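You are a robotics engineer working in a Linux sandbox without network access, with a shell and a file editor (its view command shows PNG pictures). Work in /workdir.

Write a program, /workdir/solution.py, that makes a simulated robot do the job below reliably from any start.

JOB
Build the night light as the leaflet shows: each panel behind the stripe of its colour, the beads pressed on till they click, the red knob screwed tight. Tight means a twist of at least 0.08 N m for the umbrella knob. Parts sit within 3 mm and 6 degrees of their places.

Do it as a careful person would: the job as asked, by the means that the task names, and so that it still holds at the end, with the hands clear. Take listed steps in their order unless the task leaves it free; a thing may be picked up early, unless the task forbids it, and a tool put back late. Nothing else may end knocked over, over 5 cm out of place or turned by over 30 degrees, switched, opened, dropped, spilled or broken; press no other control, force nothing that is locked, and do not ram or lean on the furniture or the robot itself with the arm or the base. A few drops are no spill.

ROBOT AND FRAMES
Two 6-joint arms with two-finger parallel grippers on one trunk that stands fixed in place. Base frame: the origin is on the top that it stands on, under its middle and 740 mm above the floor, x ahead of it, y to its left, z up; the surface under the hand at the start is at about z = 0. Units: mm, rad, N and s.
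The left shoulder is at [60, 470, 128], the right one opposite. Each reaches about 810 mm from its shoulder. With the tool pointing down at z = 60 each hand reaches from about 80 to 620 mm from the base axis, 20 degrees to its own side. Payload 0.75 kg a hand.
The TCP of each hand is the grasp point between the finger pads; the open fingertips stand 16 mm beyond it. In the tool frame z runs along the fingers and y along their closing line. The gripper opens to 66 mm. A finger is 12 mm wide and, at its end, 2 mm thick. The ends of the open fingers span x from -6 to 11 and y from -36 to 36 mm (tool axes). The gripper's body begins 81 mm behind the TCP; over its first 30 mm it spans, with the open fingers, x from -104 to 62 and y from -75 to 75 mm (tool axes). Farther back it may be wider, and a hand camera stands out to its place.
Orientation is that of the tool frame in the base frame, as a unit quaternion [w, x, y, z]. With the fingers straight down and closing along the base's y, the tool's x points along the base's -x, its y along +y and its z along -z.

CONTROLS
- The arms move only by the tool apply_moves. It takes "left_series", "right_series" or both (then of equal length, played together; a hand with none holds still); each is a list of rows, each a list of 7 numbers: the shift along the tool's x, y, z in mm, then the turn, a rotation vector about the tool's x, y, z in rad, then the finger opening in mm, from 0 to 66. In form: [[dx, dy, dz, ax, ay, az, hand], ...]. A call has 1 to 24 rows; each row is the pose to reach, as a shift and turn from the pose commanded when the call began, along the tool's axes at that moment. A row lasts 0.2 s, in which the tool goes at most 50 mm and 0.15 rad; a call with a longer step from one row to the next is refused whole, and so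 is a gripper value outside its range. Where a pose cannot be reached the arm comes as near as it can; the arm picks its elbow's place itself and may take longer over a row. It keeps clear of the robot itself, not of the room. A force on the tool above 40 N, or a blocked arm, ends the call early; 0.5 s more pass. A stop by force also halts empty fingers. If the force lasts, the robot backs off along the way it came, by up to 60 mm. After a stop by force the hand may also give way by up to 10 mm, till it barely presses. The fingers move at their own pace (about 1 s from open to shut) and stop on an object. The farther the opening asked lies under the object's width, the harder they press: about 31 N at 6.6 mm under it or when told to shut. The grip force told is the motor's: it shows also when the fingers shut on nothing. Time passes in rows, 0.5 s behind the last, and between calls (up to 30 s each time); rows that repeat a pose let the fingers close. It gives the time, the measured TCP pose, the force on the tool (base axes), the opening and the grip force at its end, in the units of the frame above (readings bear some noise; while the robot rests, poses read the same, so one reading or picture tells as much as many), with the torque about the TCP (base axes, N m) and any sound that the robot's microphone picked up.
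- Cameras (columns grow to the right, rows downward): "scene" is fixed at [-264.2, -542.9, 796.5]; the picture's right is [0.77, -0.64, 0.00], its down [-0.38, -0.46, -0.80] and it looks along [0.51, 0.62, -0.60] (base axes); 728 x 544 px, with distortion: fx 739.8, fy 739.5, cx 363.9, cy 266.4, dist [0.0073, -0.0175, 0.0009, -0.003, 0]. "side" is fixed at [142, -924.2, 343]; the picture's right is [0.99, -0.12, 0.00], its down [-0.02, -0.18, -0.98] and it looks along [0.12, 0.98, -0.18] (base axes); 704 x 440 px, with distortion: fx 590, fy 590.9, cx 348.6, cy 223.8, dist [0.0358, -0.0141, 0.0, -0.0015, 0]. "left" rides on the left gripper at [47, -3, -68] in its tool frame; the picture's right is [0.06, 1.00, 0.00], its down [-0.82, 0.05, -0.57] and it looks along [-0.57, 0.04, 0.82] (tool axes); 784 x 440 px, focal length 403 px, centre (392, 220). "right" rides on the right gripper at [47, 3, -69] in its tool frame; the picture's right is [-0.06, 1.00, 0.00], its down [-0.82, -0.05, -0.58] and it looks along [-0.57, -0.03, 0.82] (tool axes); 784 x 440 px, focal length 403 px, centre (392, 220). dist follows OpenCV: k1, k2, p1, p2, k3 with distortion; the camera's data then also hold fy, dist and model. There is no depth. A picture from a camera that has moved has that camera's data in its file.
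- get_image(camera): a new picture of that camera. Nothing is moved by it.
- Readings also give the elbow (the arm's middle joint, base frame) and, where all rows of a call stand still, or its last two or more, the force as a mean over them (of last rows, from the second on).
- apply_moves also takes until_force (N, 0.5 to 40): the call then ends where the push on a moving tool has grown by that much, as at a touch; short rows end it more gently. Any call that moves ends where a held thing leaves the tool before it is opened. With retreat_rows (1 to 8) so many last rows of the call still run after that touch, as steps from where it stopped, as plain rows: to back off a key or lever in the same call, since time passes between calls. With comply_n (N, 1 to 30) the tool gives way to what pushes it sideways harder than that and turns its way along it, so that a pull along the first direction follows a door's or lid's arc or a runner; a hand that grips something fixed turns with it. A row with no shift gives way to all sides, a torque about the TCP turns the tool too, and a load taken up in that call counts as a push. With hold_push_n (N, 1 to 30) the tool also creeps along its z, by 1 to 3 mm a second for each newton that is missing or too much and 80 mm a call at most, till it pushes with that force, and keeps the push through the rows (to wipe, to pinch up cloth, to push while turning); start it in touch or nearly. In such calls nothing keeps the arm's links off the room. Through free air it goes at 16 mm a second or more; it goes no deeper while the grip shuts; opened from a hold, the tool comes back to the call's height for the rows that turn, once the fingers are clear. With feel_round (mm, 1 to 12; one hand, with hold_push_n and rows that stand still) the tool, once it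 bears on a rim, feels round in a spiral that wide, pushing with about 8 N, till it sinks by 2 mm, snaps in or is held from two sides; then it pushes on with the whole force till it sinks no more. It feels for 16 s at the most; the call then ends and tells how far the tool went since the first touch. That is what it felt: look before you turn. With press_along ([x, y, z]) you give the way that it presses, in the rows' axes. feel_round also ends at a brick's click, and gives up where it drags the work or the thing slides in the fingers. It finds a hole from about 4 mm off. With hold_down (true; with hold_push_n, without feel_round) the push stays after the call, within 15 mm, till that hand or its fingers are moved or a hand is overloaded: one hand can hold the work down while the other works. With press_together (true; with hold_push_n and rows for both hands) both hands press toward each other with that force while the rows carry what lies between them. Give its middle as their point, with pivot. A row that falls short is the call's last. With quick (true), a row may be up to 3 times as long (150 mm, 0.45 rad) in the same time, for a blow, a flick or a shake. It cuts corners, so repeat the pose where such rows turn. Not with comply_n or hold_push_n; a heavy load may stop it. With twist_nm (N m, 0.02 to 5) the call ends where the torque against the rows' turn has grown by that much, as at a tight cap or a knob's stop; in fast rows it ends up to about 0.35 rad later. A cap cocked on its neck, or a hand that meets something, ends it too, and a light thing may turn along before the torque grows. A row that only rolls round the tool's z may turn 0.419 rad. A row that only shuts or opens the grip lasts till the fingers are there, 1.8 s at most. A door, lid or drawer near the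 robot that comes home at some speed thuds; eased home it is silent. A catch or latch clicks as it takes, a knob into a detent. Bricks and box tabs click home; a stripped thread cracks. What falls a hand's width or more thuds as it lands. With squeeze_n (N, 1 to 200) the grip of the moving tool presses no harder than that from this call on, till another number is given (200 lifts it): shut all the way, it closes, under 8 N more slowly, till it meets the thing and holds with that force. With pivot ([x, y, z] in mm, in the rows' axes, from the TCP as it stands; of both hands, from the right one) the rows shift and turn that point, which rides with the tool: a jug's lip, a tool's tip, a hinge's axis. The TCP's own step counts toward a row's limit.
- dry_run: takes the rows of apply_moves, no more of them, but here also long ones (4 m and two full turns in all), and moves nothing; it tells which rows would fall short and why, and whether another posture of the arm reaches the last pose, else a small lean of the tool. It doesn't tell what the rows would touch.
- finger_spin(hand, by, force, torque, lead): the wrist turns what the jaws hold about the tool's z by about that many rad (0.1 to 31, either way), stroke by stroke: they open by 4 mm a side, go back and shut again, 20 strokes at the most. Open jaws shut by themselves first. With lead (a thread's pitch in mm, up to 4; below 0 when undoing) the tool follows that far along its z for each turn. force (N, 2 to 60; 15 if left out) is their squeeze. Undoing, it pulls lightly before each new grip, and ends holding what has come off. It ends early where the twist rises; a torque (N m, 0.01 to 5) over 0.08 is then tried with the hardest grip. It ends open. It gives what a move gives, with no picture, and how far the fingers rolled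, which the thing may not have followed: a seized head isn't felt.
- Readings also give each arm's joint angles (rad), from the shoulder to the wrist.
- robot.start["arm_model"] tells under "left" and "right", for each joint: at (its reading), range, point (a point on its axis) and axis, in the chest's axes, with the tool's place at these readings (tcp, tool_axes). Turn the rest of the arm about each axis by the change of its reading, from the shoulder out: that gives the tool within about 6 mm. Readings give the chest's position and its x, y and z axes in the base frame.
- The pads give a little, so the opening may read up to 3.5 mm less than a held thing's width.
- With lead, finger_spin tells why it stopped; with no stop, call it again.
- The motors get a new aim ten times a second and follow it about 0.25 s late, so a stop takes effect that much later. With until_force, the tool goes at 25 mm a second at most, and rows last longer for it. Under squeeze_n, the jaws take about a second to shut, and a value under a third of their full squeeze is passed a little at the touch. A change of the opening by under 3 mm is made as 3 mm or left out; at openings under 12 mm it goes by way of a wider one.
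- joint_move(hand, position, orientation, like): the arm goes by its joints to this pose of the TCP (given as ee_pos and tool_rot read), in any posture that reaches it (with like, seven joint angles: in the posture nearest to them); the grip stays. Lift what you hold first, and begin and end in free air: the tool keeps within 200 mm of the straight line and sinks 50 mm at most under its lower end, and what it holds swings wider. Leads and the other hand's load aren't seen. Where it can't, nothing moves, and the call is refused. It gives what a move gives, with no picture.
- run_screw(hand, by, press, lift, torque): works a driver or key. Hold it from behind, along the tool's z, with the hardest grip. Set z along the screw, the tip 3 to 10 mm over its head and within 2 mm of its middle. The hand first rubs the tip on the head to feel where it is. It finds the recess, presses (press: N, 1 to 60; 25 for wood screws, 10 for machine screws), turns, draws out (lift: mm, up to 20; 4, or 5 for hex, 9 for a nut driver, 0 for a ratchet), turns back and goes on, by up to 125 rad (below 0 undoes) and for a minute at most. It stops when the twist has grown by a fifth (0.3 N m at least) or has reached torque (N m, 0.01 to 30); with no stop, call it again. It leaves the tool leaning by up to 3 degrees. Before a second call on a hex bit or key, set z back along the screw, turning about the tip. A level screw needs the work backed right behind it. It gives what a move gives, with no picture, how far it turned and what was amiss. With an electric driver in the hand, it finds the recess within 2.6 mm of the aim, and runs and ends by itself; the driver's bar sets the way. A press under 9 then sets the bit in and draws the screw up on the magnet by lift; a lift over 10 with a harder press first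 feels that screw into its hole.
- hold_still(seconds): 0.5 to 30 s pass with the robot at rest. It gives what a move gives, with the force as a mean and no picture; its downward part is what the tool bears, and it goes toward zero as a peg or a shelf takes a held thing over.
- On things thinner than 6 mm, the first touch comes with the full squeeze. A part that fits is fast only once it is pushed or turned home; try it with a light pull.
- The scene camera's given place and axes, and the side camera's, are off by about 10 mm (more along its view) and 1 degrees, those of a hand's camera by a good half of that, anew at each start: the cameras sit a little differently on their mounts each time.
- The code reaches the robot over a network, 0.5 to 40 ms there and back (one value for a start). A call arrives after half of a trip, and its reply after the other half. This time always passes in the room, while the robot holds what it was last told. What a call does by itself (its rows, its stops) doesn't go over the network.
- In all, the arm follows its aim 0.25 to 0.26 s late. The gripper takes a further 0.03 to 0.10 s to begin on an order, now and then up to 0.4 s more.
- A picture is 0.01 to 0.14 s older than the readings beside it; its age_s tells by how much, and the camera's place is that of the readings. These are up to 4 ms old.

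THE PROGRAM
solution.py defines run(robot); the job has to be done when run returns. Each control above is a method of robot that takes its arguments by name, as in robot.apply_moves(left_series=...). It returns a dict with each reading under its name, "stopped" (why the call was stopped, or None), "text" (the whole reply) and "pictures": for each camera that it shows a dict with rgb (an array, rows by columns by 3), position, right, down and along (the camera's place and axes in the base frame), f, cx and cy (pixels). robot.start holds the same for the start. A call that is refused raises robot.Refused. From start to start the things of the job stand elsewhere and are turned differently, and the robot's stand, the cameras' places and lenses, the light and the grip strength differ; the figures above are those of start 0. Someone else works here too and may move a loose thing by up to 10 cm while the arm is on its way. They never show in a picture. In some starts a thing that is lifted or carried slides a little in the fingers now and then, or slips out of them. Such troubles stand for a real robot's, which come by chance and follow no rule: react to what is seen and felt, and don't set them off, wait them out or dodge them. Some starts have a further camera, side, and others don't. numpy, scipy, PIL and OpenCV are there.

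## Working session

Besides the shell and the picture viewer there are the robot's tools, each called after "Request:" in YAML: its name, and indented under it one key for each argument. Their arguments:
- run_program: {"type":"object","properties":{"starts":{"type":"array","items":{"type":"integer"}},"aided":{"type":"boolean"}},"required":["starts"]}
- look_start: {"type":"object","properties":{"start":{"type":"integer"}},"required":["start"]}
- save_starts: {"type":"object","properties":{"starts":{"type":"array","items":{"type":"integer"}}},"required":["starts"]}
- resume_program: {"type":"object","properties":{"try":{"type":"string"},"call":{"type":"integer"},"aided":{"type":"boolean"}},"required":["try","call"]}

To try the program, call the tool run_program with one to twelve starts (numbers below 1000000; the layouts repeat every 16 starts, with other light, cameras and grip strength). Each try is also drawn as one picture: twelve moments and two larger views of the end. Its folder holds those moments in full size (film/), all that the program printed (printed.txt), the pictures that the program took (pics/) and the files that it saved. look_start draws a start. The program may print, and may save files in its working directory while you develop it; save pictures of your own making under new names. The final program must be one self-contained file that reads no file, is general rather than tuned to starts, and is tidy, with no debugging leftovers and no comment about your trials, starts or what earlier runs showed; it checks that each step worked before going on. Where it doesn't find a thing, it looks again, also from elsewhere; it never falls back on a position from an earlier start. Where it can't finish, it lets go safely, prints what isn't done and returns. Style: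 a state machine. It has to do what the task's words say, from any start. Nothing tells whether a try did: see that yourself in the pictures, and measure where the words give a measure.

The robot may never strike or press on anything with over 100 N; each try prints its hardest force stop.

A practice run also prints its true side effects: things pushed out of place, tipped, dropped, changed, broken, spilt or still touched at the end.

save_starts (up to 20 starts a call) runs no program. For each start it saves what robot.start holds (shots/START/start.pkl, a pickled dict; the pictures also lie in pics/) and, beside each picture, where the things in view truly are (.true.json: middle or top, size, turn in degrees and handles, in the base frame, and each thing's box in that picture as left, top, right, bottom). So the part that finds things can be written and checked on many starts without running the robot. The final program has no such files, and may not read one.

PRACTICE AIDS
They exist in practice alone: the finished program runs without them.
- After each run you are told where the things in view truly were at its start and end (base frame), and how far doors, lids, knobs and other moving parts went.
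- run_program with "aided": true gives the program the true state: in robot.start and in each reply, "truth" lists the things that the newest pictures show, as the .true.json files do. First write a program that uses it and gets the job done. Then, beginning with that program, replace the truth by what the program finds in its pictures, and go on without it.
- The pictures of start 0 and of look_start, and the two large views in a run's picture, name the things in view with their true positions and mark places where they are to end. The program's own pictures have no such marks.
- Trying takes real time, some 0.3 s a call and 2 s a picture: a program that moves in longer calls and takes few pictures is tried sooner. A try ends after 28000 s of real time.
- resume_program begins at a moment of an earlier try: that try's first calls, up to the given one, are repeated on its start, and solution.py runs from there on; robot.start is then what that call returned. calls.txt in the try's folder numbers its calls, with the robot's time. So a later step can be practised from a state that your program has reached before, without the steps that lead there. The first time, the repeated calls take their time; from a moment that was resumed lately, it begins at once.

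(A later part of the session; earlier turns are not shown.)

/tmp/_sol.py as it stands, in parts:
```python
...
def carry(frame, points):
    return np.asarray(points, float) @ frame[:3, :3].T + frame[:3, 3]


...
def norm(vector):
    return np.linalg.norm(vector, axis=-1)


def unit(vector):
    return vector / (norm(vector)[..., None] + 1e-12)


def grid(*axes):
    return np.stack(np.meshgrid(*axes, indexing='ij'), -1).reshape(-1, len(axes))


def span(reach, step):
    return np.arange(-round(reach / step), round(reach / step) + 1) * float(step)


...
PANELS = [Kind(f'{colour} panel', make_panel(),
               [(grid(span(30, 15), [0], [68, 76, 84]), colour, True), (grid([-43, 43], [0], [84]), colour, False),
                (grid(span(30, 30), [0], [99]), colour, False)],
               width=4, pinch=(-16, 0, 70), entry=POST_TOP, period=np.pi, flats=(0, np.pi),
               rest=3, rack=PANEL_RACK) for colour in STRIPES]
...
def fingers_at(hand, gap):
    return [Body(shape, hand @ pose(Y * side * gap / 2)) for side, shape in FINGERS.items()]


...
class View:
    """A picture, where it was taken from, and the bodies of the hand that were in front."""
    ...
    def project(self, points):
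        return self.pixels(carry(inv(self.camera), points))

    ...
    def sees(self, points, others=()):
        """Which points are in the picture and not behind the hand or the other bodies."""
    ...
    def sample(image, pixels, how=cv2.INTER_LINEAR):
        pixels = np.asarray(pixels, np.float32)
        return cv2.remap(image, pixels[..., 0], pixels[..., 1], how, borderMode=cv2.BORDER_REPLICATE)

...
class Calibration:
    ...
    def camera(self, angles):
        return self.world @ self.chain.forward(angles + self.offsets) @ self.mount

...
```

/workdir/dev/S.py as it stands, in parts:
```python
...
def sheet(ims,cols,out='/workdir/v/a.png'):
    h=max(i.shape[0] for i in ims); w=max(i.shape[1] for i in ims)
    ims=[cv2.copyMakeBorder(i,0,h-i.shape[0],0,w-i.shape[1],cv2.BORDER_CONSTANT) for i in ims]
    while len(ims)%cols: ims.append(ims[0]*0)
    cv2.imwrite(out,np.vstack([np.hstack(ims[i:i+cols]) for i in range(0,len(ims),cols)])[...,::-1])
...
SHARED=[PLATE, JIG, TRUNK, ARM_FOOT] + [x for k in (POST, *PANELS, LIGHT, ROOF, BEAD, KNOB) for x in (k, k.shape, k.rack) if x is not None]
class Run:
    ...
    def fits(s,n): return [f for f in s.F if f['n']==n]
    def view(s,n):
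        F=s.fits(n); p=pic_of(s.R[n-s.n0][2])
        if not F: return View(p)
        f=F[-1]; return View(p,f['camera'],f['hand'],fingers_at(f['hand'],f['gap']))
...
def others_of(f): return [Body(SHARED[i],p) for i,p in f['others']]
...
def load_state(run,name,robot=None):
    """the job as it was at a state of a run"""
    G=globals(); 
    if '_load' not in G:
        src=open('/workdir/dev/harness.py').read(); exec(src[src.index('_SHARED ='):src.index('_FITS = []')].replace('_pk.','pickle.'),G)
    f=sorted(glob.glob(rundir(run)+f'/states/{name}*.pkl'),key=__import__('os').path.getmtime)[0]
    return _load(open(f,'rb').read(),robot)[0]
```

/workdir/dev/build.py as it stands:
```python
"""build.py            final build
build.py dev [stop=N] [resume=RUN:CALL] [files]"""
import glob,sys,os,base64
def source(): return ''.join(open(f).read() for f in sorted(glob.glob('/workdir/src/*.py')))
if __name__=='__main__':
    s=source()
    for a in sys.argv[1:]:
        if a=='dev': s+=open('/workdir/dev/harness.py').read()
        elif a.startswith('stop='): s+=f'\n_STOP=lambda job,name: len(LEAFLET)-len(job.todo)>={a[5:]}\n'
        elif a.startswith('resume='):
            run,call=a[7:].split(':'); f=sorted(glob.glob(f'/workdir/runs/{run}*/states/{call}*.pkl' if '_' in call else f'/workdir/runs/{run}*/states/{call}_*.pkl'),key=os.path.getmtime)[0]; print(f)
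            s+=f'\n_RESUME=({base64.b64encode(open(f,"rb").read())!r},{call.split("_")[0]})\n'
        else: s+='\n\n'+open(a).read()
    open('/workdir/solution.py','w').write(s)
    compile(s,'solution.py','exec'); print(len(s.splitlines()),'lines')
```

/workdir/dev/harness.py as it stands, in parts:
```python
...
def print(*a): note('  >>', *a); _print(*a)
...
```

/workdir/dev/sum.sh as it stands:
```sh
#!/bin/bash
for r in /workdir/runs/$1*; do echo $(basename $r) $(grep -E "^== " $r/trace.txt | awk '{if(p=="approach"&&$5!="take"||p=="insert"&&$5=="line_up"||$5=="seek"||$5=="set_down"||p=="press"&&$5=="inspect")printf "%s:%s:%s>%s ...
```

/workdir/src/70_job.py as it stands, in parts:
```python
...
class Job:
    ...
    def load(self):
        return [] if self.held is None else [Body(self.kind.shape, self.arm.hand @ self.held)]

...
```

```bash
cd /workdir; sh dev/sum.sh 029; grep -E "lower_to|>>" runs/029*/trace.txt | cut -c1-170; python3 dev/build.py dev stop=9 resume=028_start82:285_bring
```

```text
029_start79 spins
  move#203 lower_to x2 to [345.9 198.3 183.1] err [ 0.12  0.1   0.17  0.04  0.1  -0.12] F [-0.5  0.5  1.4] gap 3.0 off [-0.04  0.15 86.17]
  move#205 lower_to x2 to [345.9 198.2 177.1] err [ 0.62 -0.14  0.38  0.08 -0.01 -0.12] F [0.  0.4 1.6] gap 3.0 off [ 0.61 -0.02 80.37]
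  move#207 lower_to x3 to [345.9 198.3 167. ] err [-0.38 -0.06 -0.64 -0.    0.04 -0.09] F [0.7 0.5 2.5] gap 3.0 off [-0.46 -0.07 69.36]
  move#209 lower_to x8 to [345.8 198.2 136.6] err [-0.94  0.31 -0.41 -0.25  0.11  0.02] F [ 0.4 -0.2  2.5] gap 3.0 off [-1.09 -0.03 39.64]
  move#211 lower_to x10 to [346.  198.5  97.3] err [-0.2  -1.39  1.5   0.2  -0.18 -0.16] F [0.7 0.1 7.7] gap 3.0 off [ 0.02 -1.11  0.46]
  move#234 lower_to x2 to [290.8 228.9 182.2] err [-0.64 -0.09 -1.    0.1  -0.21 -0.06] F [ 0.1 -1.1  2.2] gap 3.0 off [-0.35  0.03 85.05]
  move#236 lower_to x2 to [290.8 228.9 176.2] err [-0.92 -0.22 -0.04 -0.01  0.25 -0.16] F [1.1 0.1 2.2] gap 3.0 off [-1.27 -0.27 79.91]
  move#238 lower_to x3 to [290.8 228.9 166.2] err [ 0.16 -0.61 -0.43  0.05  0.24 -0.21] F [-0.3 -1.3  2. ] gap 3.0 off [-0.17 -0.59 69.51]
  move#240 lower_to x8 to [290.8 228.9 136.2] err [ 0.16 -0.66 -0.26  0.05  0.14 -0.19] F [1.  1.2 3.1] gap 3.0 off [-0.02 -0.63 39.71]
  move#242 lower_to x11 to [290.8 228.9  95.2] err [-0.13 -0.52  1.27  0.01  0.15 -0.12] F [0.2 0.2 7.8] gap 3.0 off [-0.33 -0.53  0.24]
  move#265 lower_to x2 to [261.6 199.8 183.6] err [-0.02 -0.33 -1.11 -0.07 -0.05 -0.11] F [-0.4 -0.2  1.8] gap 3.0 off [ 0.02 -0.42 84.91]
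  move#267 lower_to x2 to [261.6 199.8 177.6] err [ 0.39 -0.27 -0.41 -0.05 -0.04 -0.13] F [-0.4 -0.9  2.4] gap 3.0 off [ 0.43 -0.35 79.6 ]
  move#269 lower_to x3 to [261.6 199.8 167.6] err [ 0.2  -0.16  0.17 -0.04 -0.02 -0.15] F [0.4 0.4 1.6] gap 3.0 off [ 0.2  -0.22 70.19]
  move#271 lower_to x8 to [261.6 199.8 137.6] err [ 0.64 -0.08 -0.91  0.   -0.07  0.02] F [-0.2  0.4  2.7] gap 3.0 off [ 0.74 -0.08 39.09]
  move#273 lower_to x10 to [261.6 199.8  96.6] err [-0.47 -0.12  0.97 -0.02 -0.12 -0.13] F [0.2 0.4 7.8] gap 3.0 off [-0.33 -0.14 -0.03]
  move#299 lower_to x2 to [291.5 144.6 181.4] err [-0.59 -0.11 -0.64  0.06  0.15  0.07] F [ 0.1 -0.7  1.9] gap 3.0 off [-0.8  -0.   85.32]
  move#301 lower_to x2 to [291.5 144.6 175.4] err [-0.48  0.06 -0.16  0.04  0.19  0.  ] F [-0.1 -0.4  2.2] gap 3.0 off [-0.73  0.11 79.8 ]
  move#303 lower_to x3 to [291.5 144.6 165.4] err [ 0.14  0.16 -0.05  0.03  0.18  0.01] F [ 0.  -1.2  1.5] gap 3.0 off [-0.11  0.2  69.91]
  move#305 lower_to x8 to [291.5 144.6 135.4] err [0.09 0.05 0.2  0.03 0.18 0.04] F [-0.3  0.   2.6] gap 3.0 off [-0.16  0.1  40.16]
  move#307 lower_to x11 to [291.5 144.6  94.4] err [-0.66 -1.27  1.02 -0.07 -0.05 -0.25] F [ 0.1 -1.1 11.3] gap 3.0 off [-0.6  -1.42  0.03]
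  >> left 6 calls 312 sim 336.0 real 148
/workdir/runs/028_start82/states/285_bring.pkl
2055 lines
```

Request:
resume_program:
  try: "runs/028_start82"
  call: 285

```text
start 82: the program ran to its end; ended at 355 s after 62 calls; force stops 0; side effects: none; picture: runs/030_start82/film.png
truly, at the start (base frame, mm): battery light middle [209.0, 111.0, 21.0], turned 148.0 degrees; corner post middle [222.0, 365.0, 64.0], turned -90.0 degrees; corner post middle [274.0, 365.0, 64.0], turned -90.0 degrees; corner post middle [326.0, 365.0, 64.0], turned -90.0 degrees; corner post middle [378.0, 365.0, 64.0], turned -90.0 degrees; side panel middle [321.0, 460.0, 48.0], turned -90.0 degrees; side panel middle [237.0, 460.0, 48.0], turned -90.0 degrees; side panel middle [363.0, 460.0, 48.0], turned -90.0 degrees; side panel middle [279.0, 460.0, 48.0], turned -90.0 degrees; roof plate middle [350.0, 13.0, 15.0], turned 24.0 degrees; cap bead middle [127.0, 343.0, 9.0], turned 121.0 degrees; cap bead middle [196.0, 266.0, 9.0], turned -102.0 degrees; cap bead middle [145.0, 197.0, 9.0], turned -96.0 degrees; cap bead middle [140.0, 259.0, 9.0], turned 72.0 degrees; umbrella knob middle [136.0, 40.0, 18.0], turned -103.0 degrees; long divider middle [300.0, -138.0, 14.0], turned 0.0 degrees
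truly, at the end (base frame, mm): battery light middle [301.0, 234.0, 26.0], turned 178.0 degrees; corner post middle [342.0, 276.0, 66.0], turned -89.0 degrees; corner post middle [258.0, 277.0, 66.0], turned -89.0 degrees; corner post middle [258.0, 192.0, 66.0], turned -90.0 degrees; corner post middle [342.0, 192.0, 66.0], turned -90.0 degrees; side panel middle [342.0, 233.0, 63.0], turned 90.0 degrees; side panel middle [301.0, 276.0, 63.0], turned -1.0 degrees; side panel middle [301.0, 192.0, 63.0], turned 180.0 degrees; side panel middle [258.0, 234.0, 63.0], turned -91.0 degrees; roof plate middle [350.0, 13.0, 15.0], turned 24.0 degrees; cap bead middle [127.0, 343.0, 9.0], turned 121.0 degrees; cap bead middle [196.0, 266.0, 9.0], turned -102.0 degrees; cap bead middle [145.0, 197.0, 9.0], turned -96.0 degrees; cap bead middle [140.0, 259.0, 9.0], turned 72.0 degrees; umbrella knob middle [136.0, 40.0, 18.0], turned -103.0 degrees; night light base middle [300.0, 234.0, 9.0], turned -90.0 degrees
left 6 calls 347 sim 355.4 real 68
```

```bash
cd /workdir; ls runs/028_start80/pics | head -30; ls v | head -50; python3 - <<'E'
import json,glob
for f in sorted(glob.glob('/workdir/shots/0/pics/*.true.json'))[:1]:
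    d=json.load(open(f)); print(d.keys()); 
    for k,v in d.items():
        if k!='things': print(k,v)
    for t in d['things']: print(t)
E
```

```text
000_left.json
000_left.png
000_right.json
000_right.png
000_scene.json
000_scene.png
000_side.json
000_side.png
002_left.json
002_left.png
004_left.json
004_left.png
007_left.json
007_left.png
009_left.json
009_left.png
012_left.json
012_left.png
014_left.json
014_left.png
017_left.json
017_left.png
019_left.json
019_left.png
022_left.json
022_left.png
024_left.json
024_left.png
027_left.json
027_left.png
a.png
b.png
m0.png
m1.png
m2.png
m3.png
m4.png
dict_keys(['time_s', 'things'])
time_s 0.0
{'name': 'battery light', 'centre': [147.0, 48.0, 21.0], 'size': [38.0, 38.0, 41.0], 'yaw': -29.0, 'tilt': 0, 'foot_top_z': [0.0, 41.0]}
{'name': 'corner post', 'centre': [222.0, 315.0, 64.0], 'size': [18.0, 18.0, 119.0], 'yaw': -90.0, 'tilt': 0, 'foot_top_z': [4.0, 123.0]}
{'name': 'corner post', 'centre': [274.0, 315.0, 64.0], 'size': [18.0, 18.0, 119.0], 'yaw': -90.0, 'tilt': 0, 'foot_top_z': [4.0, 123.0]}
{'name': 'corner post', 'centre': [326.0, 315.0, 64.0], 'size': [18.0, 18.0, 119.0], 'yaw': -90.0, 'tilt': 0, 'foot_top_z': [4.0, 123.0], 'box': [28, 0, 149, 43]}
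{'name': 'corner post', 'centre': [378.0, 315.0, 64.0], 'size': [18.0, 18.0, 119.0], 'yaw': -90.0, 'tilt': 0, 'foot_top_z': [4.0, 123.0], 'box': [70, 61, 169, 128]}
{'name': 'side panel', 'centre': [321.0, 410.0, 48.0], 'size': [73.0, 4.0, 89.0], 'yaw': -90.0, 'tilt': 0, 'foot_top_z': [3.0, 92.0], 'box': [166, 0, 311, 23]}
{'name': 'side panel', 'centre': [237.0, 410.0, 48.0], 'size': [73.0, 4.0, 89.0], 'yaw': -90.0, 'tilt': 0, 'foot_top_z': [3.0, 92.0]}
{'name': 'side panel', 'centre': [363.0, 410.0, 48.0], 'size': [73.0, 4.0, 89.0], 'yaw': -90.0, 'tilt': 0, 'foot_top_z': [3.0, 92.0], 'box': [185, 53, 316, 93]}
{'name': 'side panel', 'centre': [279.0, 410.0, 48.0], 'size': [73.0, 4.0, 89.0], 'yaw': -90.0, 'tilt': 0, 'foot_top_z': [3.0, 92.0]}
{'name': 'roof plate', 'centre': [434.0, -50.0, 15.0], 'size': [120.0, 120.0, 30.0], 'yaw': 43.0, 'tilt': 0, 'foot_top_z': [0.0, 30.0]}
{'name': 'cap bead', 'centre': [99.0, 237.0, 9.0], 'size': [16.0, 16.0, 17.0], 'yaw': -3.0, 'tilt': 0, 'foot_top_z': [0.0, 17.0]}
{'name': 'cap bead', 'centre': [157.0, 247.0, 9.0], 'size': [16.0, 16.0, 17.0], 'yaw': -117.0, 'tilt': 0, 'foot_top_z': [0.0, 17.0]}
{'name': 'cap bead', 'centre': [152.0, 171.0, 9.0], 'size': [16.0, 16.0, 17.0], 'yaw': -55.0, 'tilt': 0, 'foot_top_z': [0.0, 17.0]}
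{'name': 'cap bead', 'centre': [269.0, 21.0, 9.0], 'size': [16.0, 16.0, 17.0], 'yaw': -111.0, 'tilt': 0, 'foot_top_z': [0.0, 17.0]}
{'name': 'umbrella knob', 'centre': [258.0, -86.0, 18.0], 'size': [46.0, 46.0, 35.0], 'yaw': -98.0, 'tilt': 0, 'foot_top_z': [0.0, 35.0]}
{'name': 'paint case', 'centre': [310.0, -445.0, 26.0], 'size': [190.0, 130.0, 53.0], 'yaw': -90.0, 'tilt': 0, 'foot_top_z': [0.0, 53.0]}
```

View /workdir/runs/028_start80/film.png

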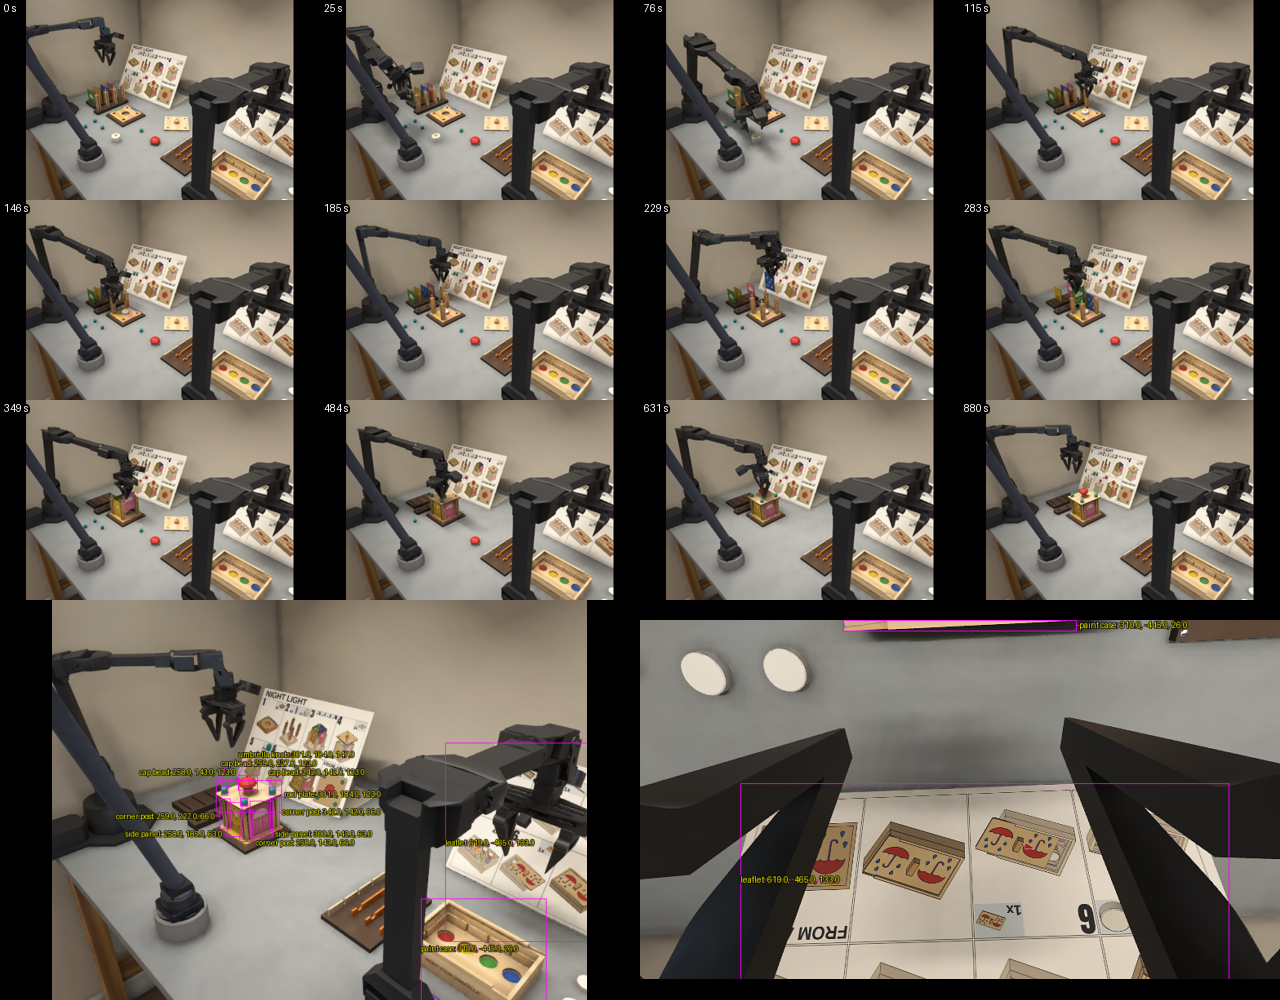

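```bash
cd /workdir; python3 - <<'E'
import cv2,glob,numpy as np,json
best=[]
for f in sorted(glob.glob('runs/028_start8[0-3]/pics/*_left.png'))+sorted(glob.glob('runs/00[1-4]*/pics/*_left.png')):
    j=json.load(open(f[:-3]+'json'))
    try: p=np.array(j['position']); a=np.array(j['along'])
    except Exception: continue
    d=np.array([600,200,130.])-p; c=d@a/np.linalg.norm(d)
    best.append((c,f,np.linalg.norm(d)))
best.sort(reverse=True); print(best[:5])
ims=[cv2.resize(cv2.imread(f),None,fx=2,fy=2,interpolation=cv2.INTER_CUBIC) for _,f,_ in best[:1]]
cv2.imwrite('v/a.png',np.vstack(ims))
E
```

```text
[(np.float64(0.9731330757684357), 'runs/028_start82/pics/662_left.png', np.float64(372.37575109021265)), (np.float64(0.9695577814988721), 'runs/028_start82/pics/646_left.png', np.float64(348.44531852214635)), (np.float64(0.9599705383651492), 'runs/028_start82/pics/649_left.png', np.float64(347.36306654565334)), (np.float64(0.9588632346764687), 'runs/028_start82/pics/652_left.png', np.float64(346.2627181779754)), (np.float64(0.953533075893214), 'runs/028_start82/pics/654_left.png', np.float64(346.139581671903))]
```

View /workdir/v/a.png

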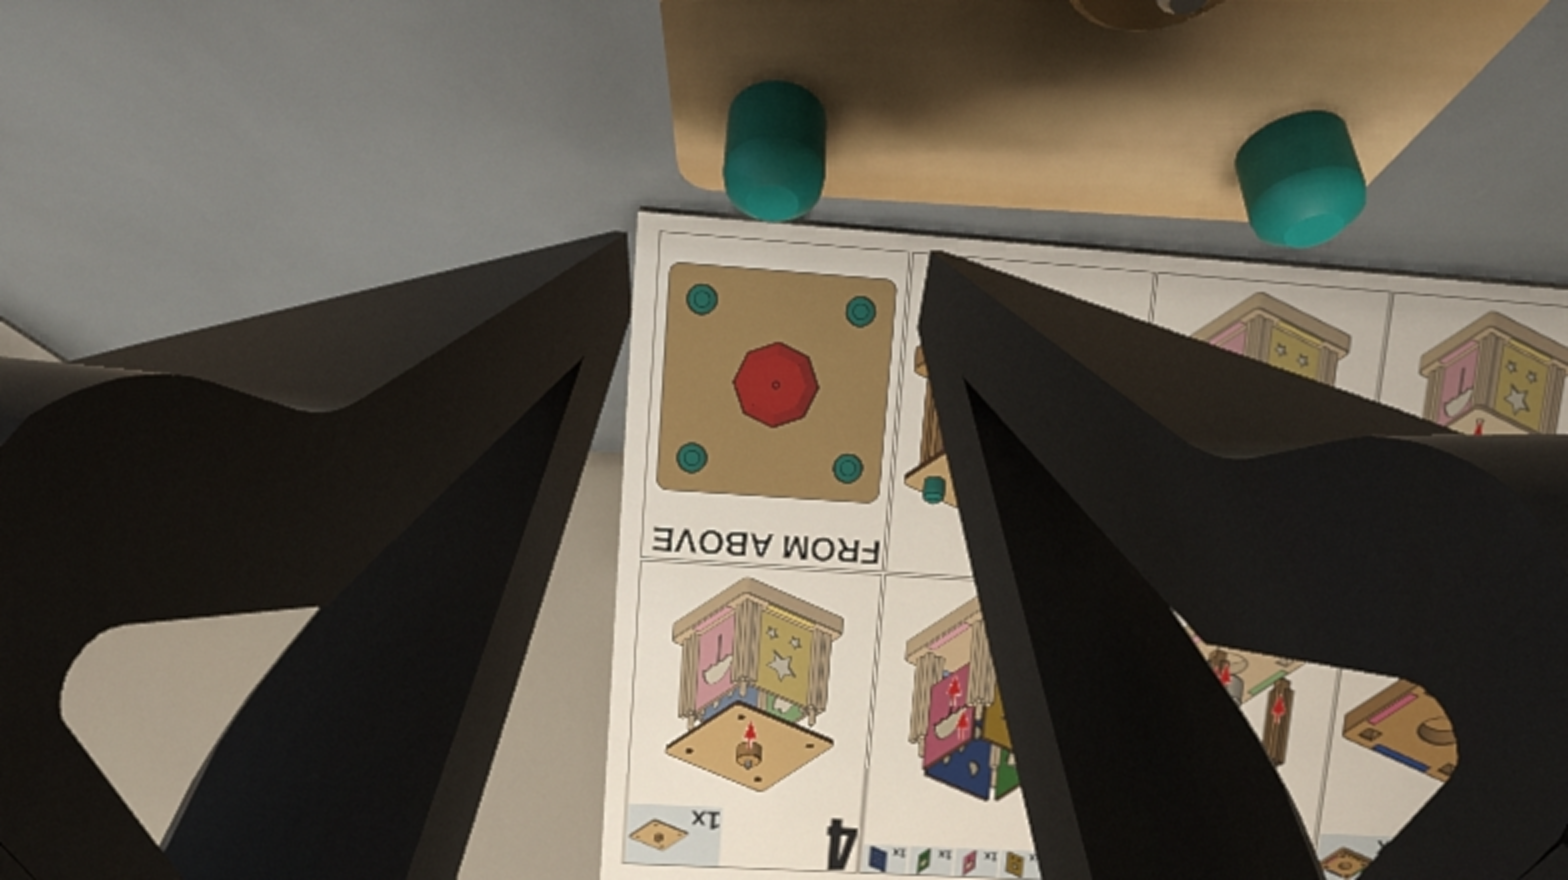

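```bash
cd /workdir/dev; cat > t48.py <<'E'
from S import *
r=Run('028_start80'); j=load_state('028_start80','*_choose'); 
out=[]
J=[load_state('028_start80',f.split('/')[-1][:-4]) for f in sorted(glob.glob('/workdir/runs/028_start80/states/*_approach.pkl'))]
for kind in PANELS:
    best=[]
    for st in ('028_start80','028_start82','028_start74'):
        r=Run(st)
        S_=sorted(glob.glob(f'/workdir/runs/{st}/states/*.pkl'),key=lambda f:int(f.split('/')[-1].split('_')[0]))
        ns=[int(f.split('/')[-1].split('_')[0]) for f in S_]
        for n in sorted({f['n'] for f in r.F}):
            f=r.fits(n)[-1]
            if not np.allclose(f['hand'][:3,3],0) :
                for i,p in f['others']:
                    if SHARED[i] is kind.shape:
                        v=View.__new__(View); v.camera=f['camera']; v.focal=403; v.centre=np.array([391.5,219.5]); v.size=np.array([784,440]); v.usable=np.ones((440,784),bool); v.blockers=fingers_at(f['hand'],f['gap'])
                        pts=carry(p,grid(span(28,14),[0],[15,35,55,75])); oth=[b for b in others_of(f) if b.shape is not kind.shape]
                        d=carry(p,[0,0,45])-v.camera[:3,3]; s=v.sees(pts,oth).mean()
                        best.append((s**4*abs(unit(d)@p[:3,1])/norm(d),st,n,p))
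    best.sort(key=lambda b:-b[0]); _,st,n,p=best[0]; v=Run(st).view(n)
    g=grid(np.arange(92,-3,-.25),np.arange(-40,40,.25)); px=v.project(carry(p,np.c_[g[:,1],0*g[:,0],g[:,0]])).reshape(380,320,2)
    out.append((255*(v.sample(v.image,px)/255)**.6).astype('u1'))
sheet(out,4)
E
OMP_NUM_THREADS=1 python3 t48.py
```

```text
(no output)
```

View /workdir/v/a.png

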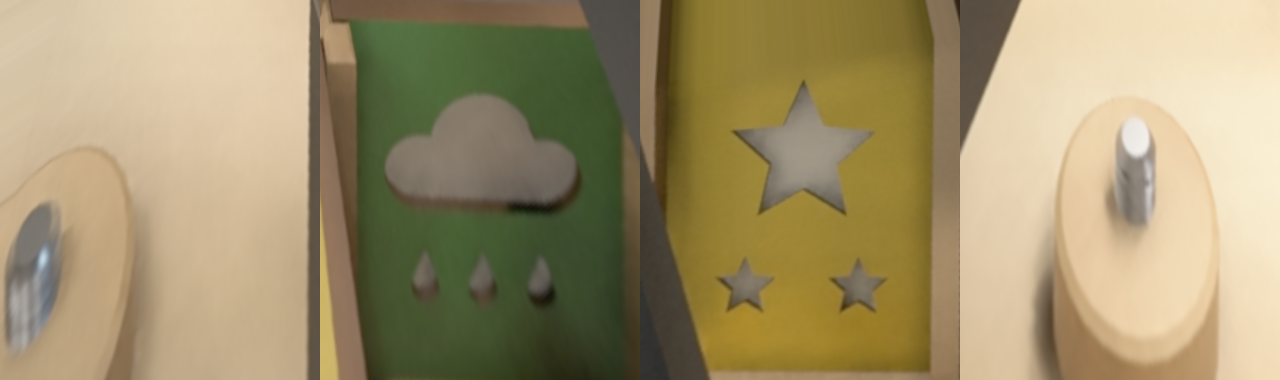

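```bash
cd /workdir/dev; sed -i "s/for n in sorted({f\['n'\] for f in r.F}):/for n in sorted({f['n'] for f in r.F if f['n']<300}):/" t48.py; OMP_NUM_THREADS=1 python3 t48.py
```

```text
(no output)
```

View /workdir/v/a.png

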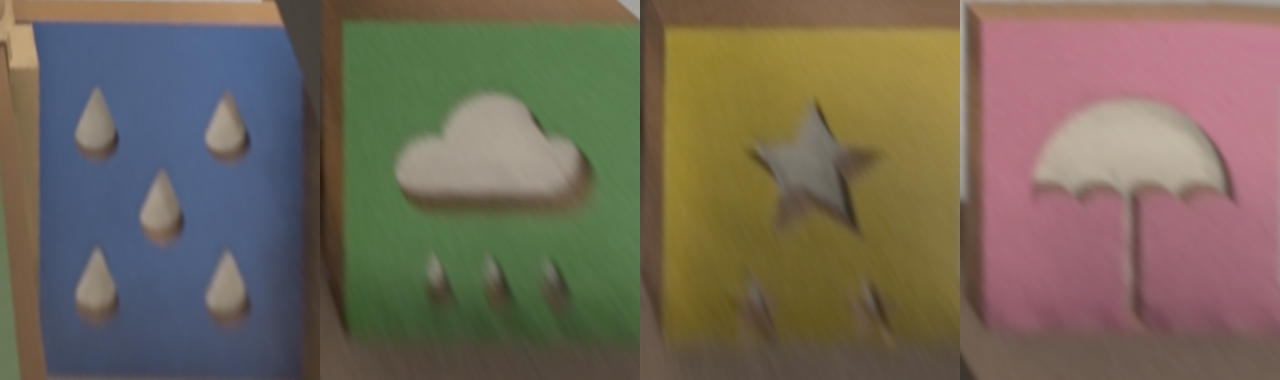

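```bash
cd /workdir; python3 dev/build.py dev; rm -rf keep/src_031; cp -r src keep/src_031; df -h /workdir | tail -1
```

```text
2051 lines
/dev/vda        252G   14G   68G  18% /
```

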